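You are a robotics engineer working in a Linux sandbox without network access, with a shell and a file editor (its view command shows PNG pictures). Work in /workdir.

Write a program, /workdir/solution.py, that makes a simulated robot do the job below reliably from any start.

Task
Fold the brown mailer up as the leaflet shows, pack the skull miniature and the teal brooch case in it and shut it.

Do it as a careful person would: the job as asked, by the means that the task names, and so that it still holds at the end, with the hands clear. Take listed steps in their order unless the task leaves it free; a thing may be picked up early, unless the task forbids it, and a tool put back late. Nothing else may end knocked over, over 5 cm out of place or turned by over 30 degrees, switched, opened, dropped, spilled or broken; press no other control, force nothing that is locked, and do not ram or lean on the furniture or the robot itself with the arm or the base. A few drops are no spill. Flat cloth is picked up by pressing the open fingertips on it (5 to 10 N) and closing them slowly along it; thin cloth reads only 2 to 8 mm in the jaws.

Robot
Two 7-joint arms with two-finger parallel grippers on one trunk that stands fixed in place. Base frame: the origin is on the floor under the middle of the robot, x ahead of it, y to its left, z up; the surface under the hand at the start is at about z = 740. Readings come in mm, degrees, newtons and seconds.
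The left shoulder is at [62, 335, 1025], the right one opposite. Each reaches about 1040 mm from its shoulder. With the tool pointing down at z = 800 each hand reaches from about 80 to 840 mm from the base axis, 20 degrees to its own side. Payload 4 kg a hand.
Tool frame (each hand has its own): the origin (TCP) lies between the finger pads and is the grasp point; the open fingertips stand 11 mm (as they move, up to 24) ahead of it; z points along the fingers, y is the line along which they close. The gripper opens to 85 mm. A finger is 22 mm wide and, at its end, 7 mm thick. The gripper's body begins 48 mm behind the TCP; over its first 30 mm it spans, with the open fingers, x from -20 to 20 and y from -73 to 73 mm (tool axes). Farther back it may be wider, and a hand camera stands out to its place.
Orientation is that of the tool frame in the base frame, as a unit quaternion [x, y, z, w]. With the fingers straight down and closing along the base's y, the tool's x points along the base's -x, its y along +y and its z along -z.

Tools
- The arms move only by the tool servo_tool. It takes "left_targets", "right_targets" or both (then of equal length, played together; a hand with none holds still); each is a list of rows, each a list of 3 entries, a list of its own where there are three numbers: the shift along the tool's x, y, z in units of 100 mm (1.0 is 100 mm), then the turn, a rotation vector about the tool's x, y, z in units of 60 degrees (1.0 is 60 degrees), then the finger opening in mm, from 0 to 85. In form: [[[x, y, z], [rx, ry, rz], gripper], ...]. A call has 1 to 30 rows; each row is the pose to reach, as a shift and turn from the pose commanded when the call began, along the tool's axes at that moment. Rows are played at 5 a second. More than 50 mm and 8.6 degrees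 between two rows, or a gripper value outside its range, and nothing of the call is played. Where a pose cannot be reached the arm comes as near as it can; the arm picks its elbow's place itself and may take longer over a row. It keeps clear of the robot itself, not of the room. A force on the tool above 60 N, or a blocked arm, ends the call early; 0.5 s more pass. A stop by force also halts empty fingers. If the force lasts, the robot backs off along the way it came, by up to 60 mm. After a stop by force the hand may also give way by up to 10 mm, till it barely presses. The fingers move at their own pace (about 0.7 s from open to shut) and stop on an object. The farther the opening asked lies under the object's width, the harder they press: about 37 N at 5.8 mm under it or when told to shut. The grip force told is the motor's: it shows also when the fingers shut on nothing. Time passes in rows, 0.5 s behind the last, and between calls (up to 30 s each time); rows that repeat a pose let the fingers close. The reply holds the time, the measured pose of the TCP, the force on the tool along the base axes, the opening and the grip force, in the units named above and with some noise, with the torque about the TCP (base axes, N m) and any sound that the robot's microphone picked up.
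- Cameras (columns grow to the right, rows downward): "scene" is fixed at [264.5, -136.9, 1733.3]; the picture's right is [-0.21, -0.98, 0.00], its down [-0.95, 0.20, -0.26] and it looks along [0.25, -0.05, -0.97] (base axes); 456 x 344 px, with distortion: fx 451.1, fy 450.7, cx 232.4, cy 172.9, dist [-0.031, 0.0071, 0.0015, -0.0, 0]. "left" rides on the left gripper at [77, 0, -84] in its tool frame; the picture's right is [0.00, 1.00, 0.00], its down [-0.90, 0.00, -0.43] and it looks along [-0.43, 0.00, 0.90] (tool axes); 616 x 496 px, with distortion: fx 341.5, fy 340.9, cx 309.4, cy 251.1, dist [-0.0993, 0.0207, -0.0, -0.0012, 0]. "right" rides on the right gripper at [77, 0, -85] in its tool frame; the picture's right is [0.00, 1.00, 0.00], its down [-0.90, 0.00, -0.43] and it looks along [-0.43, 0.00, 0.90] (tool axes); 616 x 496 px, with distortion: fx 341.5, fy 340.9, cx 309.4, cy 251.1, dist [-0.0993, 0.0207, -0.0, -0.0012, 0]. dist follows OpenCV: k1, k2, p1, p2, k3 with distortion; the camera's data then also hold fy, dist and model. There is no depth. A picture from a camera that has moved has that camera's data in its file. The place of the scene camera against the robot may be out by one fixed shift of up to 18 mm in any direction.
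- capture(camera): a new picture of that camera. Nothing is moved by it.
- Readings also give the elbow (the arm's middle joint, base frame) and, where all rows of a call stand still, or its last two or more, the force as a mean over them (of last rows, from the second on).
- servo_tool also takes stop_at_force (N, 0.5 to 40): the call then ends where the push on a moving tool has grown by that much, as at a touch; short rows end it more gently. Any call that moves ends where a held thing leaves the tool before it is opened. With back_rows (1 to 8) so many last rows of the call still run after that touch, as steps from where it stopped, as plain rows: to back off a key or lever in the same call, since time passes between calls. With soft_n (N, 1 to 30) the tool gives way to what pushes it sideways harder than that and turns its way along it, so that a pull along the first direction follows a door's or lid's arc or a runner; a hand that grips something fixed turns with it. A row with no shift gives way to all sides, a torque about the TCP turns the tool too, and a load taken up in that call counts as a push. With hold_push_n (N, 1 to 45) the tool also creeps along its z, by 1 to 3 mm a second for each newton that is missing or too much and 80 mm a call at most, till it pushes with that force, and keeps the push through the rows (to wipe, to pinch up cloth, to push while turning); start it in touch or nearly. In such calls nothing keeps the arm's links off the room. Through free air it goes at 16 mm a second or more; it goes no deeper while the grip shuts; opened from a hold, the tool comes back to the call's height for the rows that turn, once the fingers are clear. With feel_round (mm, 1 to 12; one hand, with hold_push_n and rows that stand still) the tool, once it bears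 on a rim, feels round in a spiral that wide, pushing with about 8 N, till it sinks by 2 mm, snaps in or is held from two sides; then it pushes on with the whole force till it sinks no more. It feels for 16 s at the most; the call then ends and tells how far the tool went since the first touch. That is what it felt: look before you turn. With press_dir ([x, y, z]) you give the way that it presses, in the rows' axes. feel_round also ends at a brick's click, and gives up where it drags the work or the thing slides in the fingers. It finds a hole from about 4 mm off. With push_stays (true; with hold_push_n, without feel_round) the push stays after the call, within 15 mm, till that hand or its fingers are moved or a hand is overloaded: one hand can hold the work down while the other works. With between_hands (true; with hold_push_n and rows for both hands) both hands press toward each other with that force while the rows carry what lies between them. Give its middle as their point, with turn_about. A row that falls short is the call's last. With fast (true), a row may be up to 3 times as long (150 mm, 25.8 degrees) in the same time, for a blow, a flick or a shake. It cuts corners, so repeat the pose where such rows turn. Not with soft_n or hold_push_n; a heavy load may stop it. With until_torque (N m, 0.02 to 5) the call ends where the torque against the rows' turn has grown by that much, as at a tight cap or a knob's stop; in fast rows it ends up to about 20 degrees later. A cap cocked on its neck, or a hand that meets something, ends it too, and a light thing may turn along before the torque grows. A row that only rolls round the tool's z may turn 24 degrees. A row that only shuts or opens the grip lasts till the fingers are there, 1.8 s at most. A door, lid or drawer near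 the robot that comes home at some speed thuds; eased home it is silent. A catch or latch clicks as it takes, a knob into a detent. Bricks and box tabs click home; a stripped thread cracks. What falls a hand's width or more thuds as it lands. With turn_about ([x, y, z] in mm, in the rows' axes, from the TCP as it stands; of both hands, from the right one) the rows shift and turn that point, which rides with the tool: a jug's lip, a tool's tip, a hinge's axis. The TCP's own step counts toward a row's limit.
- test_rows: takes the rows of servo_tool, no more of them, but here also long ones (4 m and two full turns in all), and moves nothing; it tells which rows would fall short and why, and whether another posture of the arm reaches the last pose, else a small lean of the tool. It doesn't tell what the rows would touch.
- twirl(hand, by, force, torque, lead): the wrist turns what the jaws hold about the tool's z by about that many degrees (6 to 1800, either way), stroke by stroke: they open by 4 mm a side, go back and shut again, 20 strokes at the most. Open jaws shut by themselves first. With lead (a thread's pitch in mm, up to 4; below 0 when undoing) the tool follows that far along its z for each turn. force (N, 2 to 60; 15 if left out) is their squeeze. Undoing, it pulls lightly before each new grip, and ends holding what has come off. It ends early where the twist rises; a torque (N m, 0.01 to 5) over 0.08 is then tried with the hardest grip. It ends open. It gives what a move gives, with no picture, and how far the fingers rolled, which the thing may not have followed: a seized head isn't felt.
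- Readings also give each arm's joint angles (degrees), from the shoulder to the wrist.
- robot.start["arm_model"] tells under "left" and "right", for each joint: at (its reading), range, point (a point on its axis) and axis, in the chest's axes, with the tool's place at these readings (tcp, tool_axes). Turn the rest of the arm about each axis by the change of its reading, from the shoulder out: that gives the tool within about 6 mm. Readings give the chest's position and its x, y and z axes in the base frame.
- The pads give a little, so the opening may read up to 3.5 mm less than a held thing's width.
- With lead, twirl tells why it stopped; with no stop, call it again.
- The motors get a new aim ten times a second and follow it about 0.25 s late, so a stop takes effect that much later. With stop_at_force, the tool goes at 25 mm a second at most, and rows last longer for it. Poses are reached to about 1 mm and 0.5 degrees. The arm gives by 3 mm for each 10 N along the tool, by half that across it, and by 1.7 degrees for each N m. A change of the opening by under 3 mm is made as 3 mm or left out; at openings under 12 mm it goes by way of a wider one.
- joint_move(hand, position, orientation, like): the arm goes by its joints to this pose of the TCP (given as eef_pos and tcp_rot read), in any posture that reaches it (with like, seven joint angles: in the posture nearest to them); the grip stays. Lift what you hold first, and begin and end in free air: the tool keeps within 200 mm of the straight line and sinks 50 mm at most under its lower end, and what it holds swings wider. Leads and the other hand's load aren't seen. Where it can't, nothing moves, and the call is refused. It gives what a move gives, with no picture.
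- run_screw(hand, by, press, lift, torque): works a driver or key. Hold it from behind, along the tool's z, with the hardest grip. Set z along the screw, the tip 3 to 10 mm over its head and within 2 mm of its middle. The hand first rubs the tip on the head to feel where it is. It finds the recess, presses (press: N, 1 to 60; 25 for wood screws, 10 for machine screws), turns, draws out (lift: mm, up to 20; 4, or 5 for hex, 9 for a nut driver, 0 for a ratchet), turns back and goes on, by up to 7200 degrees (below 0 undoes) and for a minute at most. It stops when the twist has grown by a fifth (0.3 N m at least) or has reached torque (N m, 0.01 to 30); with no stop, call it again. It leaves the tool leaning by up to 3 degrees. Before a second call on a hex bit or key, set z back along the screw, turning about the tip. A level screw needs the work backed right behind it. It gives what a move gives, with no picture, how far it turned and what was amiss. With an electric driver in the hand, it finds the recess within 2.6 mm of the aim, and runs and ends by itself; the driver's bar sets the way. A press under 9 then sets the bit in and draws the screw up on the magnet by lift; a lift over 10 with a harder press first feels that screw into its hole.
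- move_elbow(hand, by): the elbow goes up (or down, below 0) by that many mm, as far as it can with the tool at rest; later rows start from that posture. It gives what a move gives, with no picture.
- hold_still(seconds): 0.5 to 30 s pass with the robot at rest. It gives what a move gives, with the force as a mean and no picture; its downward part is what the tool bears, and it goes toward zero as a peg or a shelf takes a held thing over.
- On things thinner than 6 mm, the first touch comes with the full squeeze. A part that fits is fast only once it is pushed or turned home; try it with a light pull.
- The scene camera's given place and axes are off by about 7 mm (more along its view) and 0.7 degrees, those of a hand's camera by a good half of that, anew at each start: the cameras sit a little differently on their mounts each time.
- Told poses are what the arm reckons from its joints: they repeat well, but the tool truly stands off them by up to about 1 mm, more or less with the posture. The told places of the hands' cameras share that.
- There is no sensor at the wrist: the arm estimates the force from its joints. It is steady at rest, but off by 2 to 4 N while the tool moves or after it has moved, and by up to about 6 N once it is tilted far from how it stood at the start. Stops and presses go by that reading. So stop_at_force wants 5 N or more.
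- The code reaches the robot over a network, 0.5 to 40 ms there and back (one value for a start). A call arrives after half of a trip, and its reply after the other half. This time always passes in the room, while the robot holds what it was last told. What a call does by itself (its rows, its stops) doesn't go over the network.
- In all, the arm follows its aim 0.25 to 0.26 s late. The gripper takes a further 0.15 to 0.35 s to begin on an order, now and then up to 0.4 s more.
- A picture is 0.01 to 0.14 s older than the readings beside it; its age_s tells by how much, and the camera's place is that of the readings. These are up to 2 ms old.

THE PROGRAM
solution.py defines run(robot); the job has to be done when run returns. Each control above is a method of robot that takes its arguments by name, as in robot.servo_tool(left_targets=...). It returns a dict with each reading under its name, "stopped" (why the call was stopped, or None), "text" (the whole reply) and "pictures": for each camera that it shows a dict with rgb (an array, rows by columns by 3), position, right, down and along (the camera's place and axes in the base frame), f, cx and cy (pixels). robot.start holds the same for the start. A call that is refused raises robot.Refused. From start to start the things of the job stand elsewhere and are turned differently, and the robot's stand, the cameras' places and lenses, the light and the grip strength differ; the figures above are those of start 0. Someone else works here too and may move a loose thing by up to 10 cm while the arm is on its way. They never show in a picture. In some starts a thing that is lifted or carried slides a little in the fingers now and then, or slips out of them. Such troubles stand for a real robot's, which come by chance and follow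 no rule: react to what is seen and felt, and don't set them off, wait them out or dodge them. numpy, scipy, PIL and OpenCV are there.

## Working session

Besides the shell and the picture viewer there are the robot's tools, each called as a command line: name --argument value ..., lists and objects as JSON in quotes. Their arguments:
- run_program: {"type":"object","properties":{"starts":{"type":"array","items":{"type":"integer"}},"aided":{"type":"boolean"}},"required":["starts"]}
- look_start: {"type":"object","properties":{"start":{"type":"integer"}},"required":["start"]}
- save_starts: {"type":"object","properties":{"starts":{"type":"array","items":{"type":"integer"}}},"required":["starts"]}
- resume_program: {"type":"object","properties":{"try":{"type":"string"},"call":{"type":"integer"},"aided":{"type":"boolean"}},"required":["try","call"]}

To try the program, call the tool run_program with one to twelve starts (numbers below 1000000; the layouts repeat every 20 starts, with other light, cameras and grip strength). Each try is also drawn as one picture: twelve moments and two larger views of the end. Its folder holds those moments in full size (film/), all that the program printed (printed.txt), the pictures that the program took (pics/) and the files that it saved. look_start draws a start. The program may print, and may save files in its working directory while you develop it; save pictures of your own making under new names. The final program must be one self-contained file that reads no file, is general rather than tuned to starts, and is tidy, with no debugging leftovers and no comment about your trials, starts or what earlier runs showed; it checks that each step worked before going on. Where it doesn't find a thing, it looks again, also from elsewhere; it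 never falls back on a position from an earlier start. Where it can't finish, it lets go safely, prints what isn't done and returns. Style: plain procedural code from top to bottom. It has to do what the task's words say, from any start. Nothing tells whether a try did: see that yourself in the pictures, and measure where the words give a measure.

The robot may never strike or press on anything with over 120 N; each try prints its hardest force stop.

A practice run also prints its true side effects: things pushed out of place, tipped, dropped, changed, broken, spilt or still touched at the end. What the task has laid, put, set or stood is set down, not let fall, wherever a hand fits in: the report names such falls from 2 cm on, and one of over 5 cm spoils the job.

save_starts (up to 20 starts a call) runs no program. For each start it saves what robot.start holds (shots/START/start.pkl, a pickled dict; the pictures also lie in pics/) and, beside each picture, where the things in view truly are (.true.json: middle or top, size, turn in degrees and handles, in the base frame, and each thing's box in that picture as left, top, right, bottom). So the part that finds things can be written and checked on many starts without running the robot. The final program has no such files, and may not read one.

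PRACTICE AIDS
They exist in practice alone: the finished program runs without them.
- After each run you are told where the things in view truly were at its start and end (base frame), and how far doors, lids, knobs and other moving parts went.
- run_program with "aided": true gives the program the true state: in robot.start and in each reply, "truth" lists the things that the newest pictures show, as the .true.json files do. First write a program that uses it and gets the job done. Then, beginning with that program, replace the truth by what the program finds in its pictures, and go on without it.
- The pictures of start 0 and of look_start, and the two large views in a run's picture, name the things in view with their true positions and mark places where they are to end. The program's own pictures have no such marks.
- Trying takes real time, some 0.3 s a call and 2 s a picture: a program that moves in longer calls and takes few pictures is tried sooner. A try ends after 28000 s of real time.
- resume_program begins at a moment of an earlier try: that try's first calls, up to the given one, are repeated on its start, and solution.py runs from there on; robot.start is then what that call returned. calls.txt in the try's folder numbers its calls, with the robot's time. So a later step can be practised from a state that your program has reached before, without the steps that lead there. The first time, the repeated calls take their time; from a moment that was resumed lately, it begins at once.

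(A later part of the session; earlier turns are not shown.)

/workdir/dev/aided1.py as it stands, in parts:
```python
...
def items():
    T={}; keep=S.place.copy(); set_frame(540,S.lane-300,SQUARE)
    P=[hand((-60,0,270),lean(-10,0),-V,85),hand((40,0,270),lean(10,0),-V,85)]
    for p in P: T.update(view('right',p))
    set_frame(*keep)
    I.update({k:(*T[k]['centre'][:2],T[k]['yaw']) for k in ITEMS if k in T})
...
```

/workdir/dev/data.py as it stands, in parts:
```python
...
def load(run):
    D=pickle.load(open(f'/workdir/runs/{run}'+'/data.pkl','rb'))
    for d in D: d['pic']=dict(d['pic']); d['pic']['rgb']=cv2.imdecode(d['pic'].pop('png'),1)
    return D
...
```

```bash
cd /workdir && cat src/4_job.py; cat dev/hook.py
```

```text
# ---------------------------------------------------------------- looking

def look(h, pose):
    if step_count(S.aim[h], pose, 1, 1) > 1:
        approach(h, [pose])
    return analyse(h, S.robot.capture(camera=h)['pictures'][h])


def look_pose(h, shift):
    """Beside and above the mailer, with the camera about where it is already."""
    s = SIDE[h]
    v, tilt, camera = (-35, -10, V) if S.aim[h][1][0, 0] > 0.5 else (10, 0, -V)
    point = np.array([140 * s, v, 240]) + np.multiply(shift, (s, 1, 1))
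    return easiest(h, [hand(point, lean(20 * s, tilt), turn(UP, roll) @ camera, 85) for roll in (0, 20, -20)])


def inspect(hands, *creases):
    """Find the mailer's place anew, and tell how far these creases are folded."""
    views = []
    for shift in ((0, 0, 0), (10, -40, 50), (50, 20, 30)):
        views += [look(h, look_pose(h, shift)) for h in hands]
        if locate(views, creases):
            return np.array([S.angles[name] for name in creases])
    raise Trouble('the mailer is not to be seen')


def survey():
    """Look at the flat blank from all round. That also tells how the cameras sit on the hands."""
    for _ in range(3):
        views = []
        for h, s in SIDE.items():
            poses = [hand((0, 0, 240), lean(0, -25), V, 85), hand((60 * s, 50, 200), lean(15 * s, -5), V, 85),
                     hand((0, 10, 220), -UP, -s * U, 85), hand((60 * s, 0, 150), -UP, -V, 85),
                     hand((110 * s, 20, 240), lean(20 * s, 0), -V, 85)]
            withdraw(OTHER[h]) if h == 'right' or views else None
            approach(h, poses)
            views += [look(h, pose) for pose in poses]
        guess = search(views[::3], np.arange(-180, 180, 5), 500)
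        place, agreeing = fit_outline(views, guess, PANELS, calibrate=True)
        if agreeing > 400:
            set_frame(*place[:2], wrap(place[2]))
            return measure_table(views)
        S.mount = {h: np.zeros(6) for h in SIDE}
        set_frame(S.place[0], np.clip(guess[1], -150, 150), SQUARE)
        withdraw('right')
    raise Trouble('the mailer is not to be seen')


def find_items(names):
    """Look over the table on the right until these items are found. Returns the views."""
    views, S.items = [], {}
    for x, y in ((0, -230), (10, -350), (-40, -120), (50, -420), (0, 60)):
        poses = [(np.array([S.edge + 120 + x, S.lane + y - 3 * tilt, S.table + 290]),
                  turn(UP, SQUARE + roll) @ tool_axes(lean(tilt, 0), -V), 85)
                 for roll in (0, 25, -25, 50, -50) for tilt in (-12, 12)]
        views.append(look('right', easiest('right', poses)))
        if len(views) > 1:
            for name in set(names) - set(S.items):
                place = find_item(views, name, (S.edge + 130, S.lane + y), 260)
                if place is not None:
                    S.items[name] = place
            if len(S.items) == len(names):
                return views
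    raise Trouble('not found: the ' + ', the '.join(set(names) - set(S.items)))


# ---------------------------------------------------------------- handling the items

def item_pose(name, place, w, opening, tilt=0):
    """The right hand across an item's width, with its fingertips w over the table."""
    axes = turn(UP, place[2]) @ turn(V, tilt) @ tool_axes(lean(0, -10), -V)
    return np.r_[place[:2], S.table + w] - axes[:, 2] * tip_length(ITEMS[name].width), axes, opening


def grip_place(name):
    """The item's place with a turn that is easy for the wrist and leaves room for the fingers."""
    def ease(yaw):
        fingers = place[:2] + np.outer((1, -1), (-sin(yaw), cos(yaw))) * (ITEMS[name].width / 2 + 15)
        room = [np.linalg.norm(fingers - other[:2], axis=1).min() for key, other in S.items.items() if key != name]
        return min(room + [65]) - abs(yaw - SQUARE) / 10

    place = S.items[name]
    yaws = SQUARE + np.unique(wrap(place[2] - SQUARE + np.array([0, ITEMS[name].period % 180]), 180))
    return np.r_[place[:2], max(yaws, key=ease)]


def holds(name):
    return abs(S.reply['right_opening'] - ITEMS[name].width) < 5 and S.aim['right'][2] == 0


def pick_up(name, onward):
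    """Take an item, looking at it again on the way down. False if it is gone or not gripped."""
    width, place = ITEMS[name].width, grip_place(name)
    approach('right', [item_pose(name, place, w, 85) for w in (110, 7, 35)] + onward)
    for w, least in ((110, 0.5), (50, 0.3)):
        move({'right': [item_pose(name, place, w, 85)]})
        found = find_item([look('right', S.aim['right'])], name, place[:2], 20, least)
        if found is None:
            return False
        place = np.r_[found[:2], place[2] + wrap(found[2] - place[2], ITEMS[name].period)]
    move({'right': [item_pose(name, place, 28, width + 22)]})
    if not move({'right': [item_pose(name, place, 7, width + 22)]}, stop_at_force=10):
        jaws('right', 0)
    if not holds(name):
        jaws('right', 85)
    move({'right': [item_pose(name, place, 32, S.aim['right'][2])]})
    return holds(name)


def set_down(name, pose, gap):
    """Lower the held item until it touches or reaches this pose, and draw the fingers off it."""
    move({'right': [pose]}, mm=3, stop_at_force=12)
    jaws('right', ITEMS[name].width + gap)
    position, axes, opening = S.aim['right']
    move({'right': [(position - 30 * axes[:, 2], axes, opening)]}, mm=20)


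def parking_spot(name, views):
    """The nearest roomy place on the table that is out of the way of the folding."""
    points = map_points(4)
    room = 4 * cv2.distanceTransform(cv2.medianBlur(free_table(views), 7), cv2.DIST_L2, 5)
    for key, other in S.items.items():
        distance = np.linalg.norm(points[..., :2] - other[:2], axis=2)
        room = np.minimum(room, distance - 45) if key != name else np.where(distance < 45, np.maximum(room, 30), room)
    x, beyond = points[..., 0] - S.edge, S.lane - points[..., 1]
    score = np.minimum(room, 70) - 0.1 * beyond - 0.02 * np.abs(x - 110) - 1e3 * ((np.abs(x - 115) > 55) | (beyond < 345))
    return np.r_[points[np.unravel_index(score.argmax(), score.shape)][:2], SQUARE]


def clear_the_way():
    """Put aside any item that lies where the blank or the right hand will come."""
    for _ in range(8):
        views = find_items(ITEMS)
        name = max(S.items, key=lambda key: S.items[key][1])
        if S.items[name][1] < S.lane - 310:
            return
        spot = parking_spot(name, views)
        way = [item_pose(name, spot, w, 0) for w in (32, 14, 7)]
        if pick_up(name, way):
            move({'right': way[:2]})
            if holds(name):
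                set_down(name, way[2], 22)
    raise Trouble('the items are in the way')


def look_inside():
    """The items that lie in the mailer, with their places in its frame."""
    inside, views = {}, []
    for u in (20, -10, 50):
        views.append(look('right', hand((u, -10, 160), lean(u / 4, -5), -V, 85)))
        for name in set(ITEMS) - set(inside):
            for height in (CARD + ITEM_HEIGHT, CARD + 2 * ITEM_HEIGHT):
                place = find_item(views[-1:], name, S.place[:2], 55, 0.6, height)
                if place is not None:
                    inside[name] = S.axes.T @ np.r_[place[:2] - S.place[:2], 0]
                    break
        if set(inside) >= set(S.packed):
            break
    S.packed = inside


def pack(name):
    def over(u, w, tilt):
        return item_pose(name, np.r_[to_base((u, 3, 0))[:2], S.place[2]], w, 0, tilt)

    berth = ITEMS[name].berth
    for other in S.packed.values():
        berth = np.copysign(berth, -other[0])
    tilt = -12 * np.sign(berth)
    way = [over(190, 32, 0), over(150, 88, 0), over(berth / 2, 88, tilt), over(berth, 45, tilt), over(berth, 26, tilt)]
    find_items([key for key in ITEMS if key not in S.packed])
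    if pick_up(name, way):
        move({'right': way[:3]})
        if holds(name):
            move({'right': way[3:]}, mm=20)
            set_down(name, over(berth, 15, tilt), 7)
            move({'right': [shifted(way[2], 12 * UP, S.aim['right'][2])]}, mm=20)
            S.packed[name] = None
    look_inside()
    return name in S.packed


# ---------------------------------------------------------------- the steps, each with its check

def expect(**folds):
    """Say how the creases should now stand; the pictures are read with that in mind."""
    for ending, angle in folds.items():
        S.angles.update({name: angle for name in PANELS if name.endswith(ending.replace('_', ' '))})


def bring_to_edge():
    goal = np.array([S.edge + 46, S.lane, SQUARE])
    for _ in range(8):
        if (np.abs(wrap(S.place - goal)) < (12, 15, 4)).all():
            return True
        slide_blank(*plan_slide(goal))
        withdraw('right')
        inspect(['left'])
    return False


def fold_back_wall():
    if S.angles['back wall'] < 20:
        if not bring_to_edge():
            return False
        start_back_wall()
        expect(back_wall=39)
    hold_flap()
    if inspect(['left'], 'back wall')[0] < 20:
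        raise Trouble('the back wall stayed flat')
    crease_back_wall()
    expect(back_wall=91, back_ear=-39)
    return 78 < inspect(['left'], 'back wall')[0] < 108


def fold_front_wall():
    crease_front_wall()
    expect(front_wall=89, front_ear=-30)
    return 72 < inspect(['right', 'left'], 'front wall', 'back wall')[0] < 108


def draw_from_edge():
    goal = np.array([S.edge + 92, S.lane, SQUARE])
    push_back(goal)
    inspect(['left'])
    return (np.abs(wrap(S.place - goal)) < (15, 25, 6)).all()


def tuck_ears(h):
    if h == 'right':
        release_front()
        clear_the_way()
        inspect([h])
    hold_front(OTHER[h])
    fold_ears(h)
    expect(back_wall=81, **{h + '_front_ear': 86, h + '_back_ear': 83})
    return inspect([h], 'back wall', h + ' front ear', h + ' back ear')[1:].min() > 55


def stand_back_wall():
    hold_front('left')
    raise_back_wall('right')
    expect(back_wall=90)
    return inspect(['right'], 'back wall')[0] > 83


def lock_side(h):
    hold_front(OTHER[h])
    clicks = S.clicks
    roll_side(h, 205 if h == 'right' else 85)
    expect(**{h + '_outer_wall': 90, h + '_wall_top': 94, h + '_inner_wall': 85})
    if h == 'left':
        release_front()
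    wall = inspect(['left', 'right'] if h == 'left' else [h], h + ' outer wall')[0]
    return abs(wall - 90) < (12 if S.clicks > clicks else 4)


def bend_lid_flaps():
    hold_front('left')
    crease_wing('right')
    release_front()
    crease_tuck_flap('left')
    crease_wing('left')
    release_wing('right')
    release_wing('left')
    expect(wing=102, tuck_flap=48)
    _, flap, *wings = inspect(['left', 'right'], 'lid', 'tuck flap', 'left wing', 'right wing')
    return flap > 25 and min(wings) > 80


def shut():
    hold_side('right')
    inspect(['left'])
    shut_lid('left')
    move({'right': [shifted(S.aim['right'], (20, 0, 40))]})
    expect(lid=90, tuck_flap=88)
    lid, flap = inspect(['left', 'right'], 'lid', 'tuck flap')
    return lid > 82 and flap > 70


def let_go():
    """Open both hands a little and take them off the work."""
    for h in SIDE:
        try:
            for name in filter(holds, ITEMS if h == 'right' else ()):
                set_down(name, shifted(S.aim[h], (S.table + 7 - fingertips(h)[2]) * UP), 7)
            jaws(h, min(85, S.reply[h + '_opening'] + 20))
            position, axes, opening = S.aim[h]
            move({h: [(position - 60 * axes[:, 2], axes, opening)]}, mm=20, loosely=True)
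            withdraw(h)
        except (Trouble, S.robot.Refused) as trouble:
            print(f'The {h} hand is not clear: {trouble}')
    S.holder = None


def attempt(step, arguments, tries):
    """Do a step until it is seen to have worked."""
    for _ in range(tries):
        try:
            if step(*arguments):
                return True
        except (Trouble, S.robot.Refused) as trouble:
            print(f'Trouble: {trouble}')
            let_go()
            try:
                inspect(['left'])
            except (Trouble, S.robot.Refused):
                pass
    return False


def begin(robot):
    start = robot.start
    S.robot, S.reply, S.clicks, S.holder = robot, start, 0, None
    S.table, S.edge, S.lane, S.headroom = 740.0, None, 30.0, 130
    S.chest = np.array(start['chest position'], float)
    S.arms = {h: {key: np.array(start['arm_model'][h][key], float)
                  for key in ('axis', 'point', 'at', 'range', 'tcp', 'tool_axes')} for h in SIDE}
    S.aim = {h: (None, None, min(85, start[h + '_opening'])) for h in SIDE}
    S.aim = {h: measured(h) for h in SIDE}
    S.mount, S.tints = {h: np.zeros(6) for h in SIDE}, {h: [] for h in SIDE}
    S.angles, S.items, S.packed = dict.fromkeys(PANELS, 0), {}, {}
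    set_frame(540, S.lane, SQUARE)


STEPS = [('find the mailer', lambda: survey() or True, (), 1),
         ('make room for the mailer', lambda: clear_the_way() or True, (), 2),
         ('fold the back wall', fold_back_wall, (), 3),
         ('fold the front wall', fold_front_wall, (), 3),
         ('draw the mailer from the edge', draw_from_edge, (), 3),
         ('fold the left ears', tuck_ears, ('left',), 3),
         ('fold the right ears', tuck_ears, ('right',), 3),
         ('stand the back wall upright', stand_back_wall, (), 3),
         ('lock the right side', lock_side, ('right',), 3),
         ('lock the left side', lock_side, ('left',), 3),
         *((f'pack the {name}', pack, (name,), 6) for name in ITEMS),
         ('bend the flaps of the lid', bend_lid_flaps, (), 3),
         ('shut the lid', shut, (), 3)]


def run(robot):
    begin(robot)
    for i, (_, step, arguments, tries) in enumerate(STEPS):
        if not attempt(step, arguments, tries):
            let_go()
            print('Not done: ' + ', '.join(what for what, *_ in STEPS[i:]) + '.')
            return
    print('The mailer is folded, packed and shut.')

# ======== development hook
import pickle, os, sys, time, traceback
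np.set_printoptions(precision=1, suppress=True, linewidth=200)
class Proxy:
    def __init__(s, robot): s.robot=robot; s.start=robot.start; s.Refused=robot.Refused; s.n=0; s.truth={}
    def __getattr__(s, name):
        f=getattr(s.robot,name)
        def call(**kw):
            try: r=f(**kw)
            except s.Refused as e: log('  REFUSED',name,e); raise
            s.n+=1
            if 'truth' in r:
                t=r['truth']; t=t['things'] if isinstance(t,dict) else t
                if name=='capture': s.truth={x['name'].replace('brown mailer ',''):x for x in t}; TRUE.update(s.truth)
            ex=[l for l in r['text'].split('\n') if not l.startswith(('t:','left_','right_','chest','head pan','left joints allow','right joints allow')) and 'changed by as much' not in l and ('held thing' not in l or 'pack' in TAG[0] or 'room' in TAG[0]) and l.strip()]
            if 'stop_at_force' in kw: ex=[l for l in ex if not l.startswith('stopped')]
            if ex and name!='capture': log('  !',s.n,[l[:150] for l in ex])
            if name!='capture': CALLS.append((s.n,TAG[0],name,kw,{k:v for k,v in r.items() if k not in('pictures','truth')}))
            if name=='capture':
                h=kw['camera']
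                DATA.append(dict(n=s.n,tag=TAG[0],h=h,pic=r['pictures'][h],truth=s.truth,place=S.place.copy(),angles=dict(S.angles),mount=dict(S.mount),tints=[*S.tints[h]],
                    tcp={k:(S.reply[k+'_eef_pos'],S.reply[k+'_tcp_rot'],S.reply[k+'_opening']) for k in SIDE}))
            return r
        return call
CALLS=[]; DATA=[]; TAG=['']; TRUE={}
def log(*a):
    with open('log.txt','a') as f: print(*a,file=f)
SH=lambda n:''.join(w[0] for w in n.split()).upper()
def dump():
    for d in DATA:
        if 'rgb' in d['pic']:
            d['pic']=dict(d['pic']); d['pic']['png']=cv2.imencode('.png',d['pic'].pop('rgb'))[1]
    pickle.dump(CALLS,open('calls.pkl','wb')); pickle.dump(DATA,open('data.pkl','wb'))
T0=time.time()
_attempt,_inspect,_find_item,_run,_fit,_measure,_pick=attempt,inspect,find_item,run,fit_outline,measure_table,pick_up
class Done(BaseException): pass
def attempt(step,arguments,tries):
    TAG[0]=name=[w for w,s,a,_ in STEPS if s is step and a==arguments][0]
    if name==STOP: raise Done()
    pickle.dump({k:v for k,v in vars(S).items() if k not in('robot','reply')},open(f'state_{S.robot.n}.pkl','wb'))
    log('==',name,'call',S.robot.n,'t',S.reply['t'],'clock',round(time.time()-T0))
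    def logged(*a):
        try: ok=step(*a)
        except Trouble as e: log('  TROUBLE',S.robot.n,e); raise
        if not ok: log('  FAILED',S.robot.n); print('check failed:',name)
        return ok
    return _attempt(logged,arguments,tries)
AG=[]
def fit_outline(*a,**k):
    r=_fit(*a,**k); AG.append(int(r[1])); return r
def terr():
    m=TRUE.get('brown mailer'); return '' if m is None else wrap(S.place-(*m['centre'][:2],m['yaw']))
def inspect(hands,*creases):
    TRUE.clear(); AG.clear(); r=_inspect(hands,*creases); A={k.replace('lid wing','wing'):v['now'] for k,v in TRUE.items() if 'now' in v}
    log('   ',S.robot.n,S.place,terr(),AG,' '.join(f"{SH(k)}={S.angles[k]:.0f}/{A.get(k,np.nan):.0f}" for k in creases)); return r
def measure_table(views):
    _measure(views); log('   ',S.place,terr(),AG,'edge',S.edge,'lane',S.lane)
_match=match_item; SC=[]
def match_item(view,name,middle,yaw,reach,step,height):
    r=_match(view,name,middle,yaw,reach,step,height)
    if step<1: SC.append(r[0])
    return r
def find_item(views,name,middle,reach,*a):
    SC.clear(); p=_find_item(views,name,middle,reach,*a); t=S.robot.truth.get(name)
    e='' if t is None else (t['centre'],t['yaw']) if p is None else np.r_[p[:2]-t['centre'][:2],wrap(p[2]-t['yaw'],90)]
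    log('     ',S.robot.n,name[:5],reach,np.reshape(SC,(len(views),-1)).max(1).round(2).tolist().__repr__() if 0 else ' '.join(f'{x:.2f}' for x in np.reshape(SC,(len(views),-1)).max(1)),p,e); return p
def pick_up(*a):
    r=_pick(*a); log('      picked',S.robot.n,r,S.reply['right_opening']); return r
_set=set_down
def set_down(name,pose,gap):
    S.robot.capture(camera='right'); t=S.robot.truth.get(name); p,R,_=measured('right')
    if t: log('      in hand',S.robot.n,R.T@(np.array(t['centre'])-p),'tilt',t.get('tilt'),'yaw',t['yaw'])
    _set(name,pose,gap)
STOP=None; RESUME=None
def run(robot):
    global begin,STEPS
    robot=Proxy(robot)
    if RESUME:
        def begin(robot):
            vars(S).update(pickle.load(open(RESUME[0],'rb'))); S.robot=robot; S.reply=robot.start
        STEPS=STEPS[[w for w,*_ in STEPS].index(RESUME[1]):]
    try: _run(robot)
    except Done: pass
    except Exception: print(TAG[0],traceback.format_exc()[-900:])
    log('end t',S.reply['t'],'clock',round(time.time()-T0)); dump()
```

```bash
cd /workdir && cat src/2_vision.py src/2b_items.py; cat dev/calls.py dev/shots.py dev/build.sh
```

```text
# ---------------------------------------------------------------- pictures

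MAP_FROM, MAP_TO = np.array([300, -640]), np.array([900, 560])     # part of the table that is mapped


def project(view, points, mount=None):
    """Pixels of points in the base frame; `mount` is how far the camera sits off its given place."""
    mount = S.mount[view.h] if mount is None else mount
    local = (points - view.position) @ view.axes - mount[:3]
    local = local @ Rotation.from_rotvec(mount[3:], degrees=True).as_matrix()
    x, y = np.moveaxis(np.clip(local[..., :2] / np.maximum(local[..., 2:], 1), -1.5, 1.5), -1, 0)
    k1, k2, p1, p2, k3 = view.dist
    r2 = x * x + y * y
    radial = 1 + k1 * r2 + k2 * r2 ** 2 + k3 * r2 ** 3
    return np.stack([view.f * (x * radial + 2 * p1 * x * y + p2 * (r2 + 2 * x * x)) + view.cx,
                     view.fy * (y * radial + 2 * p2 * x * y + p1 * (r2 + 2 * y * y)) + view.cy], -1)


def sample(layer, pixels, outside=0.0):
    pixels = pixels.astype(np.float32)
    return cv2.remap(layer, pixels[..., 0], pixels[..., 1], cv2.INTER_LINEAR, borderValue=(outside,) * 3)


def map_points(step):
    x, y = np.meshgrid(*(np.arange(a, b, step) for a, b in zip(MAP_FROM, MAP_TO)), indexing='ij')
    return np.dstack([x, y, np.full(x.shape, S.table)])


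def ramp(value, zero, one):
    return np.clip((value - zero) / (one - zero), 0, 1).astype(np.float32)


def analyse(h, picture):
    """A picture as layers that tell its colours against the table's own: brown card is warmer."""
    view = SimpleNamespace(h=h, **picture)
    view.axes = np.column_stack([view.right, view.down, view.along])
    logs = np.log(cv2.GaussianBlur(view.rgb.astype(np.float32), (0, 0), 0.9) + 4)
    red, green, blue = np.moveaxis(logs, 2, 0)
    layers = np.dstack([green, (red - blue) / 0.24, red - 1.9 * green + 0.9 * blue])
    points = map_points(6)
    seen = sample(layers, project(view, points))[np.abs(points[..., 0] - 530) < 100]
    seen = seen[seen[:, 0] > max(3.5, seen[:, 0].max() - 0.9)]
    if len(seen) < 30:
        raise Trouble('the camera does not see the table')
    levels = np.arange(-1, 4, 0.05)
    counts = (np.abs(seen[:, 1] - levels[:, None]) < 0.15).sum(1)
    S.tints[h].append(levels[np.argmax(counts > 0.3 * counts.max())])
    level = np.median(S.tints[h])
    for _ in range(4):
        apart = np.abs(seen[:, 1] - level)
        plain = np.median(seen[apart < apart.min() + 0.35], axis=0)
        level = plain[1]
    view.light, view.warm, view.red = (layer.copy() for layer in np.moveaxis(layers - plain, 2, 0))
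    view.table = ramp(np.abs(view.warm), 0.6, 0.4) * ramp(np.abs(view.red), 0.09, 0.05) * ramp(view.light, -1.2, -0.9)
    view.card = ramp(view.warm, 0.5, 0.7) * ramp(np.abs(view.red), 0.14, 0.08) * ramp(view.light, -2, -1.6)
    return view


# ---------------------------------------------------------------- seeing the mailer

def build_panels():
    """For each panel its parent, a point and the direction of its crease, and its flat outline."""
    def both(half):
        return half + [(-u, v) for u, v in half[::-1]]

    ear = [(80, 54), (123, 54), (125.5, 57), (125.5, 90), (102, 106), (80, 106)]
    wing = [(71.5, 111), (80, 112.5), (90, 117.5), (100, 125.5), (110, 138), (120, 154), (120, 185), (71.5, 201.5)]
    panels = {'floor': (None, 0 * U, U, both([(83.2, -DEPTH), (83.2, DEPTH)])),
              'front wall': ('floor', -DEPTH * V, -U, both([(80, -108.7), (80, -DEPTH)])),
              'back wall': ('floor', DEPTH * V, U, both([(80, DEPTH), (80, 109.5)])),
              'lid': ('back wall', 109.5 * V, U, both([(71.5, 109.5), (71.5, 208.9)])),
              'tuck flap': ('lid', 208.9 * V, U, both([(67, 208.9), (67, 240), (61, 254), (47, 260)]))}
    for h, s in SIDE.items():
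        for name, parent, outline in (
                ('front ear', 'front wall', [(u, -v) for u, v in ear]), ('back ear', 'back wall', ear),
                ('wing', 'lid', wing),
                ('outer wall', 'floor', [(83.2, -52.5), (141.3, -52.5), (141.3, 52.5), (83.2, 52.5)]),
                ('wall top', h + ' outer wall', [(141.3, -48.5), (148.2, -48.5), (148.2, 48.5), (141.3, 48.5)]),
                ('inner wall', h + ' wall top', [(148.2, -48), (202.2, -45), (202.2, 45), (148.2, 48)])):
            panels[f'{h} {name}'] = (parent, s * outline[0][0] * U, -s * V, [(s * u, v) for u, v in outline])
    return panels


PANELS = build_panels()
CREASE_RANGES = {'wall': (0, 150), 'top': (0, 96), 'ear': (-42, 120), 'lid': (-18, 90), 'wing': (0, 132), 'flap': (0, 108)}


def panel_rims(angles):
    """For each panel, points along its rim on both faces, and the way out of it at each."""
    frames, rims = {None: (np.eye(3), CARD / 2 * UP)}, {}
    for name, (parent, crease, axis, outline) in PANELS.items():
        axes, origin = frames[parent]
        fold = turn(axis, angles.get(name, 0))
        axes, origin = frames[name] = axes @ fold, origin + axes @ (crease - fold @ crease)
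        corners = np.c_[outline, np.zeros(len(outline))]
        points, ways = [], []
        for a, b in zip(corners, np.roll(corners, -1, 0)):
            count = int(np.linalg.norm(b - a) / 6) + 1
            points.append(np.linspace(a, b, 2 * count + 1)[1::2])
            ways += [unit(b - a)] * count
        faces = np.array([-CARD / 2 * UP, CARD / 2 * UP])[:, None]
        rims[name] = SimpleNamespace(points=(np.vstack(points) + faces) @ axes.T + origin, along=np.array(ways) @ axes.T,
                                     corners=(corners + faces).reshape(-1, 3) @ axes.T + origin)
    return rims


def placed(place, points):
    return points @ turn(UP, place[2]).T + (place[0], place[1], S.table)


def fill(shape, polygons):
    mask = np.zeros(shape, np.uint8)
    for polygon in polygons:
        cv2.fillConvexPoly(mask, cv2.convexHull(np.round(polygon * 8).astype(np.int32)), 1, shift=3)
    return mask.astype(np.float32)


def silhouette(view, place, rims):
    return fill(view.light.shape, [project(view, placed(place, np.vstack([*rim.points, rim.corners])))
                                   for rim in rims.values()])


def search(views, yaws, reach):
    """The place within reach where the mailer covers card and has table round it."""
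    rims, step, half = panel_rims(S.angles), 4, 75
    points = map_points(step)
    near = np.linalg.norm(points[..., :2] - S.place[:2], axis=2) < reach
    evidence = [sample(view.card - view.table, project(view, points)) for view in views]
    best = (-np.inf, S.place)
    for yaw in yaws:
        score = 0
        for view, layer in zip(views, evidence):
            shadows = []
            for rim in rims.values():
                rays = placed((*S.place[:2], yaw), rim.corners) - view.position
                ground = view.position + rays * (S.table - view.position[2]) / np.minimum(rays[:, 2:], -30)
                shadows.append((ground[:, :2] - S.place[:2])[:, ::-1] / step + half)
            inside = fill((2 * half + 1,) * 2, shadows)
            kernel = 2 * inside - cv2.dilate(inside, np.ones((11, 11)))
            score = score + near * cv2.filter2D(layer, -1, kernel, borderType=cv2.BORDER_CONSTANT)
        cell = np.array(np.unravel_index(score.argmax(), score.shape))
        best = max(best, (score.max(), np.r_[MAP_FROM + step * cell, yaw]), key=lambda b: b[0])
    return best[1]


def outer_rim(view, place, rim):
    """A panel's rim on whichever face is seen outermost, and the outward normals in the picture."""
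    pixels = project(view, placed(place, rim.points))
    tangent = project(view, placed(place, rim.points[0] + rim.along)) - pixels[0]
    normals = tangent[:, ::-1] * (1, -1) / np.maximum(np.linalg.norm(tangent, axis=1, keepdims=True), 1e-6)
    normals *= np.sign(((pixels.mean(0) - pixels.mean((0, 1))) * normals).sum(1, keepdims=True))
    return rim.points[(pixels * normals).sum(2).argmax(0), np.arange(len(normals))], normals


def fit_crease(views, name):
    """Find how far a crease is folded: the mailer must cover card, and the panel's rim must show."""
    def score(angle):
        rims, total = panel_rims({**S.angles, name: angle}), -2 * abs(angle - S.angles[name])
        for view in [view for view in views if view.h in name] or views:
            points, normals = outer_rim(view, S.place, rims[name])
            across = project(view, placed(S.place, points))[:, None] + np.arange(-5, 2)[:, None] * normals[:, None]
            total += 600 * ramp(np.ptp(sample(view.light, across), axis=1), 0, 0.4).mean()
            total += (silhouette(view, S.place, rims) * (1.3 * view.card - 0.7 * view.table - 0.3)).sum()
        return total

    first, last = CREASE_RANGES[name.split()[-1]]
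    coarse = max(np.arange(first, last + 1, 6), key=score)
    S.angles[name] = max(coarse + np.arange(-4, 5, 2), key=score)


def find_edges(view, place, rims, names, reach):
    """Where the outline of these panels truly lies: model points, image normals and pixels found."""
    points, normals = map(np.vstack, zip(*(outer_rim(view, place, rims[name]) for name in names)))
    offsets = np.arange(-reach - 4, reach + 5)
    lines = project(view, placed(place, points))[:, None] + offsets[:, None] * normals[:, None]
    free = sample(silhouette(view, place, rims), lines, 1)[:, reach + 6:reach + 11].max(1) < 0.1
    warm = sample(np.clip(view.warm, 0, 1.3), lines)
    card, table = (sliding_window_view(sample(layer, lines), 3, 1).mean(2) for layer in (view.card, view.table))
    drops = sliding_window_view(-np.diff(warm), 8, 1)
    score = drops @ np.hanning(10)[1:-1] * (card[:, :-6] > 0.5) * (table[:, 6:] > 0.5)
    rows, best = np.arange(len(points)), (score - 0.01 * np.abs(offsets[4:-4])).argmax(1)
    weights = np.maximum(drops[rows, best], 0) ** 2 + 1e-9
    shift = weights @ np.arange(-3.5, 4) / weights.sum(1)
    good = free & (score[rows, best] > 0.35)
    return points[good], normals[good], (lines[rows, best + 4] + shift[:, None] * normals)[good]


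def fit_outline(views, place, names, calibrate=False):
    """Refine the mailer's place, and the cameras' too if asked. Tells how many edge points agree."""
    rims, hands = panel_rims(S.angles), sorted({view.h for view in views}) if calibrate else []
    start = np.array(place, float)

    def misses(x, edges):
        mounts = dict(zip(hands, x[3:].reshape(-1, 6)))
        return [((project(view, placed(x, points), mounts.get(view.h)) - pixels) * normals).sum(1)
                for view, (points, normals, pixels) in zip(views, edges)]

    def residuals(x, edges, scale):
        miss = np.concatenate(misses(x, edges))
        priors = x[3:].reshape(-1, 6) / (1, 1, 1.5, 0.1, 0.1, 0.08)
        return np.r_[miss / (1 + (miss / scale) ** 2) ** 0.35, priors.ravel(), (x[:3] - start) / 20]

    for reach in (14, 7, 3):
        edges = [find_edges(view, place, rims, names, reach) for view in views]
        x = np.concatenate([place] + [S.mount[h] for h in hands])
        x = least_squares(residuals, x, args=(edges, reach / 3), max_nfev=15).x
        place = x[:3]
        S.mount.update(zip(hands, x[3:].reshape(-1, 6)))
    return place, (np.abs(np.concatenate(misses(x, edges))) < 1.5).sum()


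def locate(views, creases):
    """Update the mailer's place and the angles of these creases. False if it is not seen well."""
    flat = not any(S.angles.values())
    steady = [name for name in PANELS if flat or re.search('floor|front wall|outer|top|inner', name)]
    for name in creases:
        fit_crease(views, name)
    guesses = S.place, search(views, S.place[2] + np.arange(-32, 33, 4), 140)
    place, agreeing = max((fit_outline(views, guess, steady) for guess in guesses), key=lambda fit: fit[1])
    if agreeing < 30:
        return False
    set_frame(*place[:2], wrap(place[2]))
    for name in creases:
        fit_crease(views, name)
    return True


def free_table(views):
    """A map (4 mm cells) of where any view shows bare table; stains and crumbs count as such."""
    bare = np.max([sample(view.table, project(view, map_points(4))) for view in views], axis=0)
    return cv2.medianBlur((bare > 0.5).astype(np.uint8), 5)


def measure_table(views):
    """Find the table's front edge, and a lane for the work that is clear of what stands to the left."""
    points, bare = map_points(4), free_table([view for view in views if view.position[0] > 520])
    x, y = points[:, 0, 0], points[0, :, 1]
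    blank = fill(bare.shape, [(placed(S.place, rim.corners)[:, :2] - MAP_FROM)[:, ::-1] / 4
                              for rim in panel_rims({}).values()])
    blank = cv2.dilate(blank, np.ones((5, 5))) > 0
    beside = ~blank & (np.abs(y - S.place[1]) < 300)
    share = (bare * beside).sum(1) / beside.sum(1)
    S.edge = x[np.argmax(share > 0.5 * share.max())] - 2
    taken = 1 - (bare | blank)[(x > S.edge + 20) & (x < S.edge + 300)].mean(0)
    S.lane = min(80, y[np.argmax((taken > 0.4) & (y > S.place[1]) | (y > 400))] - 250)


# ---------------------------------------------------------------- seeing the items

ITEM_HEIGHT = 17
ITEMS = {'teal brooch case': SimpleNamespace(width=45, length=45, period=90, berth=-33),
         'skull miniature': SimpleNamespace(width=50, length=75, period=180, berth=31)}


def match_item(view, name, middle, yaw, reach, step, height):
    """Best fit of an item's top, so turned: a light rectangle with a red heart or a brown skull."""
    def mean(layer, size):
        return cv2.blur(layer, tuple(2 * int(mm / step / 2) + 1 for mm in size[::-1]))

    ticks = np.arange(-reach - 60, reach + 60, step)
    local = np.dstack([*np.meshgrid(ticks, ticks, indexing='ij'), np.full((len(ticks),) * 2, height)])
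    grid = placed((*middle, yaw), local)
    pixels = project(view, grid)
    light, warm, red = (sample(layer, pixels, -3) for layer in (view.light, view.warm, view.red))
    size, sides = np.array([ITEMS[name].width, ITEMS[name].length]), []
    for axis, rise in enumerate(np.gradient(cv2.GaussianBlur(light, (0, 0), 1 / step), step)):
        edge = mean(rise / (np.abs(rise) + 0.04), 0.85 * size * (np.arange(2) != axis))
        sides += [s * np.roll(edge, s * round(size[axis] / 2 / step), axis) for s in (1, -1)]
    emblem = mean(light, size - 4) - mean(light, size * 0.45)
    if name == 'teal brooch case':
        likeness = ramp(mean(red, size * 0.4) - mean(red, size - 4), 0, 0.25)
    else:
        likeness = ramp(emblem, 0, 0.2) * ramp(mean(warm, size - 4), -0.1, 0.2) * ramp(mean(red, size * 0.4), 0.3, 0.2)
    score = (np.mean(sides, 0) + np.min(sides, 0)) * likeness * (np.abs(local[..., :2]).max(2) <= reach)
    cell = np.unravel_index(score.argmax(), score.shape)
    return score[cell], np.r_[grid[cell][:2], yaw]


def find_item(views, name, middle, reach, least=0.75, height=ITEM_HEIGHT):
    """An item's place (x, y, turn of its short side) near a point, or None."""
    def best(view, middle, yaws, reach, step):
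        return max((match_item(view, name, middle, yaw, reach, step, height) for yaw in yaws), key=lambda m: m[0])

    fits = []
    for view in views:
        _, place = best(view, middle, np.arange(0, ITEMS[name].period, 6), reach, 2.5)
        fits.append(best(view, place[:2], place[2] + np.arange(-5, 6), 4, 0.5))
    score, place = max(fits, key=lambda fit: fit[0])
    return place if score > least else None
import pickle,glob,numpy as np,sys
np.set_printoptions(precision=1,suppress=True,linewidth=200)
run=f'/workdir/runs/{sys.argv[1]}'
C=pickle.load(open(run+'/calls.pkl','rb')); a,b=int(sys.argv[2]),int(sys.argv[3])
for n,tag,name,kw,r in C:
    if a<=n<=b:
        hs=[h for h in('left','right') if h+'_targets' in kw or kw.get('hand')==h]
        o=' '.join(f"{h[0]}[{len(kw.get(h+'_targets',[]))}] {np.array(r[h+'_eef_pos'])} F{np.array(r[h+'_contact_force']).round()} g{r[h+'_opening']}" for h in hs)
        print(n,tag,name[:5],r['t'],o,{k:v for k,v in kw.items() if k in('stop_at_force','hold_push_n')} or '', 'STOP' if r['stopped'] else '')
import pickle,glob,numpy as np,sys,cv2
# shots.py run first last [cols] [scale]
run=f'/workdir/runs/{sys.argv[1]}'; a,b=int(sys.argv[2]),int(sys.argv[3])
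cols=int((sys.argv[4:]or[4])[0]); sc=float((sys.argv[5:]or[.55])[0])
ims=[]
for d in pickle.load(open(run+'/data.pkl','rb')):
    if a<=d['n']<=b:
        im=cv2.resize(cv2.imdecode(d['pic']['png'],1)[...,::-1],None,fx=sc,fy=sc,interpolation=cv2.INTER_AREA); cv2.putText(im,f"{d['n']} {d['tag']} {d['h']}",(3,14),0,.5,(0,255,255),1); ims.append(im)
while len(ims)%cols: ims.append(ims[0]*0)
cv2.imwrite('/workdir/view/s.png',np.vstack([np.hstack(ims[i:i+cols]) for i in range(0,len(ims),cols)]))
#!/bin/sh
# build.sh final | dev ["python line"]
cd /workdir
cat src/1_motion.py src/2_vision.py src/2b_items.py src/3_steps.py src/4_job.py > solution.py
if [ "$1" = dev ]; then cat dev/hook.py >> solution.py; printf '%s\n' "$2" >> solution.py; fi
python -m py_compile solution.py
```

```bash
cd /workdir && ls runs | tail -20; grep -v 'stops so far' runs/050_start0/log.txt | head -60; ls runs/050_start0
```

```text
046_start6
046_start9
047_start12
047_start15
047_start6
047_start9
049_start0
049_start1
049_start10
049_start11
049_start2
049_start3
049_start4
049_start5
049_start7
049_start8
050_start0
050_start12
050_start2
050_start5
== find the mailer call 0 t 0.0 clock 0
    [530.  -15.8 -71.9] [1.  1.2 0.1] [2093] edge 418.0 lane 18.0
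== make room for the mailer call 23 t 34.5 clock 54
      27 skull 260 1.31 0.84 [ 589.8 -279.5   79. ] [0.8 1.5 1. ]
      27 teal  260 1.32 1.44 [ 493.8 -376.4   33. ] [1.8 1.6 0. ]
      32 skull 20 1.18 [ 589.7 -280.    78. ] [0.7 1.  0. ]
      34 skull 20 0.87 [ 589.6 -278.5   79. ] [0.6 2.5 1. ]
      picked 38 True 50.0
      in hand 40 [-0.1 -0.7 19.2] tilt 0 yaw -90.0
      47 skull 260 1.32 1.35 [ 588. -328.   90.] [0. 1. 0.]
      47 teal  260 1.33 1.45 [ 493.8 -376.4   33. ] [1.8 1.6 0. ]
== fold the back wall call 47 t 61.3 clock 101
    61 [505.7   9.1 -89.7] [-0.3  3.1  0.3] [169, 169] 
    72 [462.9  20.1 -89.9] [-1.1  2.1  0.1] [131, 131] 
    95 [480.4  13.6 -88.4] [-5.6  4.6 -0.4] [46, 46] BW=12/39
  TROUBLE 95 the back wall stayed flat
    103 [480.7  10.5 -88.1] [-0.3  2.5 -0.1] [88, 88] 
    114 [464.2  24.4 -89.6] [-10.8   7.4   0.4] [31, 31] 
    136 [474.8  12.7 -87.3] [-9.2  4.7 -0.3] [35, 35] BW=8/42
  TROUBLE 136 the back wall stayed flat
    144 [476.2   9.  -85.7] [-0.8  2.   0.3] [72, 72] 
  TROUBLE 146 the arm was stopped: stopped in row 1 (right hand): the force on the tool passed its limit at 60 N (the readings are from after the stop); the commanded pose is now the measured one
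    154 [474.6  20.2 -84.3] [-0.4  2.2 -0.3] [67, 67] 
end t 277.4 clock 458
calls.pkl
calls.txt
data.pkl
film
film.png
log.txt
pics
printed.txt
solution.py
state_0.pkl
state_23.pkl
state_47.pkl
```

```bash
cd /workdir && for s in 0 5 12 2; do echo "--- $s"; python dev/calls.py 050_start$s 60 100 | grep -n 'fold the back' | cut -c1-170 | tail -32 | head -28; done 2>&1 | cut -d: -f2- | sed 's/fold the back wall//' | head -90
```

```text
--- 0
67  servo 99.6 l[5] [574.1 148.  763.4] F[2. 0. 1.] g0.0 {'stop_at_force': 6} STOP
68  servo 100.9 l[4] [569.4 142.6 763.6] F[ 2. -0.  2.] g0.0 r[4] [ 570.4 -123.8  764.4] F[ 2. -2.  3.] g0.0  
69  servo 103.6 l[11] [531.9 154.9 804.8] F[ 1. -1.  0.] g0.0 r[11] [ 531.5 -118.8  804.1] F[-0.  0. -1.] g0.0  
70  servo 105.7 r[7] [ 450.  -271.9  989.9] F[ 0. -0.  1.] g0.0  
71  servo 107.7 l[7] [427.4 161.7 990.3] F[-0.  0.  1.] g85.3  
73  servo 109.9 l[7] [552.6  62.7 844.4] F[ 1. -2. -0.] g40.3  
74  servo 111.0 l[3] [552.7  62.4 771. ] F[ 1. -1. -1.] g40.3  
75  servo 112.3 l[8] [552.4  62.6 769.5] F[ 1. -1.  1.] g40.7 {'stop_at_force': 6} STOP
76  servo 113.9 l[5] [553.2  65.  766.7] F[-4.  4. 18.] g42.4 {'hold_push_n': 20} 
77  servo 117.1 r[10] [291.5 -15.  808.3] F[-1. -0. -1.] g0.0  
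78  servo 118.6 r[5] [341.8  -7.3 731.4] F[ 1. -0. -1.] g0.0  
79  servo 124.0 r[24] [534.7 -36.8 907.1] F[-6. -2.  5.] g0.0  
80  servo 129.5 r[24] [ 408.8 -154.   954.6] F[ 0.  1. -1.] g0.0  
81  servo 131.4 l[7] [553.2  94.5 912.6] F[-0. -1. -1.] g40.7  
82  servo 132.9 r[4] [ 502.8 -219.4  998.1] F[0. 1. 1.] g0.0  
83  joint 136.2 r[0] [ 713.6 -275.6 1090.9] F[ 2.  0. -4.] g0.0  
84  joint 139.3 r[0] [ 678.  -120.8 1107.1] F[ 1.  1. -3.] g0.0  
85  joint 142.5 r[0] [ 449.5 -196.8  998.7] F[2. 2. 1.] g0.0  
86  servo 143.8 r[4] [ 477.9 -167.5  862.7] F[ 1.  2. -0.] g54.4  
87  servo 145.1 r[4] [ 477.6 -167.2  797.4] F[ 1. -1. -1.] g54.4  
88  servo 146.9 r[2] [ 477.5 -166.5  778.7] F[-6.  1. 21.] g56.5  
89  servo 148.0 r[8] [ 477.9 -166.   780.4] F[-4.  1. 10.] g54.8 {'stop_at_force': 6} STOP
90  servo 148.9 r[5] [ 478.6 -166.8  778.5] F[-3.  2.  6.] g57.1 {'hold_push_n': 20} STOP
91  servo 150.4 r[5] [ 477.3 -166.2  776.2] F[-8. -0. 20.] g58.0 {'hold_push_n': 20} 
92  servo 153.4 l[8] [ 344.6  278.9 1009.7] F[-0. -0. -0.] g41.2  
93  joint 157.1 l[0] [ 501.1  203.2 1012.8] F[ 1.  0. -0.] g40.7  
94  servo 158.7 l[3] [440.1 157.6 990.4] F[0. 2. 1.] g85.3  
96  servo 160.1 l[2] [440.2 157.6 990.3] F[0. 2. 1.] g85.3  
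--- 5
98  servo 129.1 r[9] [ 546.8 -116.9  789.4] F[ 1. -2.  0.] g0.0  
99  servo 129.8 r[1] [ 546.7 -117.5  769.8] F[ 0. -2. -0.] g0.0  
100  servo 131.3 r[5] [ 546.8 -117.   763.9] F[ 1. -1.  2.] g0.0 {'stop_at_force': 6} STOP
--- 12
66  servo 104.1 l[1] [725.2 175.5 769.8] F[0. 0. 0.] g0.0  
67  servo 105.9 l[5] [725.2 175.9 764.5] F[1. 1. 2.] g0.0 {'stop_at_force': 6} STOP
68  servo 107.3 l[4] [719.8 170.2 764.5] F[3. 3. 3.] g0.0 r[4] [498.3 -99.9 764.5] F[-1. -2.  6.] g0.0  
69  servo 113.3 l[27] [549.6 256.6 803.4] F[ 1.  0. -0.] g0.0 r[27] [ 620.1 -107.9  804.5] F[-0. -1.  1.] g0.0  
70  servo 115.2 r[7] [ 449.3 -220.3  989.5] F[-2. -0.  1.] g0.0  
71  servo 117.5 l[9] [574.1 236.8 990.3] F[ 3.  2. -1.] g85.0  
73  joint 121.2 r[0] [ 686.6 -105.4 1097.3] F[-4.  1.  1.] g0.0  
74  joint 124.5 r[0] [ 711.2 -268.6 1098.9] F[-2.  1.  1.] g0.0  
75  joint 127.8 r[0] [ 450.2 -219.9  990.3] F[-0.  0.  0.] g0.0  
76  servo 129.8 r[7] [ 600.3 -110.   789. ] F[-2. -0.  2.] g0.0  
77  servo 130.5 r[1] [ 600.3 -110.2  769.5] F[-1.  0.  1.] g0.0  
78  servo 132.2 r[5] [ 599.7 -110.5  764.7] F[-0.  0.  1.] g0.0 {'stop_at_force': 6} STOP
79  servo 134.6 l[9] [530.2 259.9 789.1] F[2. 1. 1.] g0.0  
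80  servo 135.3 l[1] [530.6 259.7 768.6] F[1. 2. 2.] g0.0  
81  servo 137.1 l[5] [530.8 259.7 763.8] F[1. 3. 1.] g0.0 {'stop_at_force': 6} STOP
82  servo 138.4 l[4] [531.3 251.9 763.7] F[1. 2. 4.] g0.0 r[4] [ 600.  -102.2  764.5] F[ 0. -2.  3.] g0.0  
83  servo 143.5 l[23] [416.4 206.5 803.8] F[1. 1. 0.] g0.0 r[23] [707.4  -8.3 804.1] F[-1.  0. -2.] g0.0  
84  servo 146.6 r[10] [ 459.6 -220.1  989.8] F[0. 1. 2.] g0.0  
85  servo 149.1 l[6] [447.6 213.3 989.1] F[ 1.  2. -1.] g85.0  
87  servo 151.5 r[8] [549.2 -66.1 788.1] F[1. 1. 0.] g0.0  
88  servo 152.2 r[1] [549.8 -65.9 769.1] F[0. 1. 0.] g0.0  
89  servo 153.8 r[5] [549.6 -66.6 764.3] F[-0. -0.  2.] g0.0 {'stop_at_force': 6} STOP
90  servo 156.6 l[7] [551.4 211.6 789.8] F[1. 2. 0.] g0.0  
91  servo 157.3 l[1] [551.3 211.7 770.1] F[0. 1. 1.] g0.0  
92  servo 158.9 l[5] [551.5 211.2 763.9] F[-1.  1.  2.] g0.0 {'stop_at_force': 6} STOP
93  servo 160.2 l[4] [545.6 206.  763.8] F[2. 4. 3.] g0.0 r[4] [544.5 -61.  764.5] F[-0. -1.  3.] g0.0  
94  servo 162.2 l[7] [531.  206.5 803.6] F[1. 1. 1.] g0.0 r[7] [531.5 -66.9 805. ] F[-1. -0.  0.] g0.0  
95  servo 164.3 r[7] [ 449.8 -219.8  989.9] F[-1.  0. -0.] g0.0  
--- 2
66  joint 101.3 r[0] [ 632.7 -246.2 1052.6] F[-1.  0.  0.] g0.0  
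67  servo 104.5 r[13] [293.1  45.8 808. ] F[-0.  0.  1.] g0.0  
68  servo 106.1 r[5] [343.4  53.7 730.6] F[-1.  0.  1.] g0.0  
69  servo 111.4 r[24] [536.5  23.9 906.3] F[-6. -1.  2.] g0.0  
70  servo 116.7 r[24] [409.4 -94.1 954.1] F[-0.  0. -1.] g0.0  
71  servo 117.8 l[7] [563.1 125.9 806.1] F[-0. -0. -0.] g39.6  STOP
72  servo 119.5 l[6] [553.9 153.9 928.5] F[-1. -1. -0.] g39.6  
73  servo 121.0 r[4] [ 504.5 -156.7  999.5] F[ 0. -0. -0.] g0.0  
74  joint 125.2 r[0] [ 690.3  -23.8 1111.8] F[ 1.  1. -1.] g0.0  
75  joint 129.2 r[0] [ 450.3 -135.3  998.8] F[ 1.  0. -0.] g0.0  
76  servo 130.5 r[4] [ 479.  -106.6  862.1] F[-1. -0.  0.] g54.4  
77  servo 131.8 r[4] [ 479.2 -106.8  796.9] F[ 1. -0.  1.] g54.4  
78  servo 132.9 r[2] [ 478.2 -105.7  775. ] F[-3.  1. 12.] g57.6  
79  servo 134.3 r[8] [ 477.7 -105.3  775.5] F[-2. -1.  4.] g54.8 {'stop_at_force': 6} STOP
80  servo 135.8 r[5] [ 478.6 -104.2  770.4] F[-6. -1. 18.] g59.2 {'hold_push_n': 20} 
81  servo 138.8 l[8] [442.7 217.3 990. ] F[ 0. -0. -0.] g85.2  
83  servo 142.0 l[10] [630.1 287.5 825.9] F[-1. -0. -0.] g0.0  
84  servo 143.5 l[4] [645.8 193.6 794.2] F[-0.  1.  2.] g0.0  
85  servo 150.8 l[30] [507.8  83.1 805.8] F[-0.  1.  2.] g0.0  
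86  servo 151.7 l[2] [500.8  83.  799. ] F[0. 0. 1.] g0.0  
87  servo 154.1 l[24] [496.5  81.5 766.8] F[-1.  0.  2.] g0.0 {'hold_push_n': 45} STOP
88  servo 157.8 l[16] [492.5  82.1 766. ] F[-13.   7.  45.] g0.0 {'hold_push_n': 45} 
89  servo 162.9 l[22] [599.2 285.5 865.3] F[-2. -2. -0.] g0.0  
90  servo 165.1 l[8] [437.1 210.4 968.6] F[ 2. -1. -1.] g85.2  
92  servo 166.6 r[9] [ 477.7 -105.8  857.9] F[ 1.  0. -2.] g53.6  STOP
93  servo 168.7 r[8] [ 498.2 -112.4  862.4] F[0. 0. 1.] g53.6  
94  servo 170.0 r[4] [ 498.3 -112.6  797. ] F[ 0. -0.  1.] g53.6  
```

```bash
cd /workdir && python - <<'E'
import pickle,numpy as np
D=pickle.load(open('runs/050_start0/data.pkl','rb'))
for d in D:
    if d['n'] in (72,95,103):
        print(d['n'],d['h'],d['place'])
        for k,v in d['truth'].items():
            if k in('brown mailer','back wall','lid','front wall','right outer wall','right inner wall','right wall top'): print('  ',k,{a:b for a,b in v.items() if a not in('name','box')})
E
python dev/shots.py 050_start0 70 105 3 0.7
```

```text
72 left [464.  18. -90.]
   brown mailer {'centre': [464.0, 18.0, 741.0], 'size': [166.0, 103.0, 3.0], 'yaw': -90.0, 'tilt': 0, 'foot_top_z': [740.0, 743.0]}
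   right inner wall {'centre': [464.0, -159.0, 742.0], 'handles': [[464.0, -180.0, 742.0]], 'moves': 'turns', 'axis': [-1.0, 0.0, 0.0], 'pivot': [464.0, -131.0, 742.0], 'now': 0.0, 'shut_open': [90.0, 0.0]}
   right wall top {'centre': [464.0, -127.0, 742.0], 'moves': 'turns', 'axis': [-1.0, 0.0, 0.0], 'pivot': [464.0, -124.0, 741.0], 'now': 0.0, 'shut_open': [90.0, 0.0]}
   front wall {'centre': [383.0, 17.0, 742.0], 'moves': 'turns', 'axis': [0.0, 1.0, 0.0], 'pivot': [412.0, 17.0, 742.0], 'now': 0.0, 'shut_open': [90.0, 0.0]}
   right outer wall {'centre': [464.0, -95.0, 741.0], 'moves': 'turns', 'axis': [-1.0, 0.0, 0.0], 'pivot': [464.0, -66.0, 741.0], 'now': -0.0, 'shut_open': [90.0, 0.0]}
   back wall {'centre': [544.0, 18.0, 741.0], 'moves': 'turns', 'axis': [0.0, -1.0, 0.0], 'pivot': [515.0, 18.0, 741.0], 'now': 0.0, 'shut_open': [90.0, 0.0]}
95 left [477.9178367   14.05254862 -89.87582958]
   brown mailer {'centre': [486.0, 9.0, 767.0], 'size': [166.0, 103.0, 3.0], 'yaw': -88.0, 'tilt': 29, 'foot_top_z': [741.0, 793.0]}
   right inner wall {'centre': [490.0, -168.0, 765.0], 'handles': [[490.0, -188.0, 763.0]], 'moves': 'turns', 'axis': [-0.88, -0.03, 0.48], 'pivot': [490.0, -139.0, 766.0], 'now': -0.3, 'shut_open': [90.0, 0.0]}
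   right wall top {'centre': [490.0, -136.0, 766.0], 'moves': 'turns', 'axis': [-0.88, -0.03, 0.48], 'pivot': [490.0, -133.0, 767.0], 'now': -2.9, 'shut_open': [90.0, 0.0]}
   right outer wall {'centre': [489.0, -104.0, 767.0], 'moves': 'turns', 'axis': [-0.88, -0.03, 0.48], 'pivot': [489.0, -75.0, 767.0], 'now': -0.7, 'shut_open': [90.0, 0.0]}
   front wall {'centre': [416.0, 7.0, 806.0], 'moves': 'turns', 'axis': [-0.03, 1.0, 0.0], 'pivot': [441.0, 7.0, 792.0], 'now': 1.1, 'shut_open': [90.0, 0.0]}
   back wall {'centre': [560.0, 11.0, 747.0], 'moves': 'turns', 'axis': [0.03, -1.0, 0.0], 'pivot': [531.0, 10.0, 742.0], 'now': 39.0, 'shut_open': [90.0, 0.0]}
103 left [480.40633997  13.61962607 -88.36104039]
   brown mailer {'centre': [481.0, 8.0, 741.0], 'size': [166.0, 103.0, 3.0], 'yaw': -88.0, 'tilt': 0, 'foot_top_z': [740.0, 743.0]}
   right inner wall {'centre': [486.0, -168.0, 742.0], 'handles': [[487.0, -189.0, 742.0]], 'moves': 'turns', 'axis': [-1.0, -0.03, 0.0], 'pivot': [485.0, -140.0, 742.0], 'now': -0.3, 'shut_open': [90.0, 0.0]}
   right wall top {'centre': [485.0, -137.0, 742.0], 'moves': 'turns', 'axis': [-1.0, -0.03, 0.0], 'pivot': [485.0, -133.0, 742.0], 'now': -0.3, 'shut_open': [90.0, 0.0]}
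   right outer wall {'centre': [484.0, -104.0, 742.0], 'moves': 'turns', 'axis': [-1.0, -0.03, 0.0], 'pivot': [484.0, -75.0, 741.0], 'now': 0.3, 'shut_open': [90.0, 0.0]}
```

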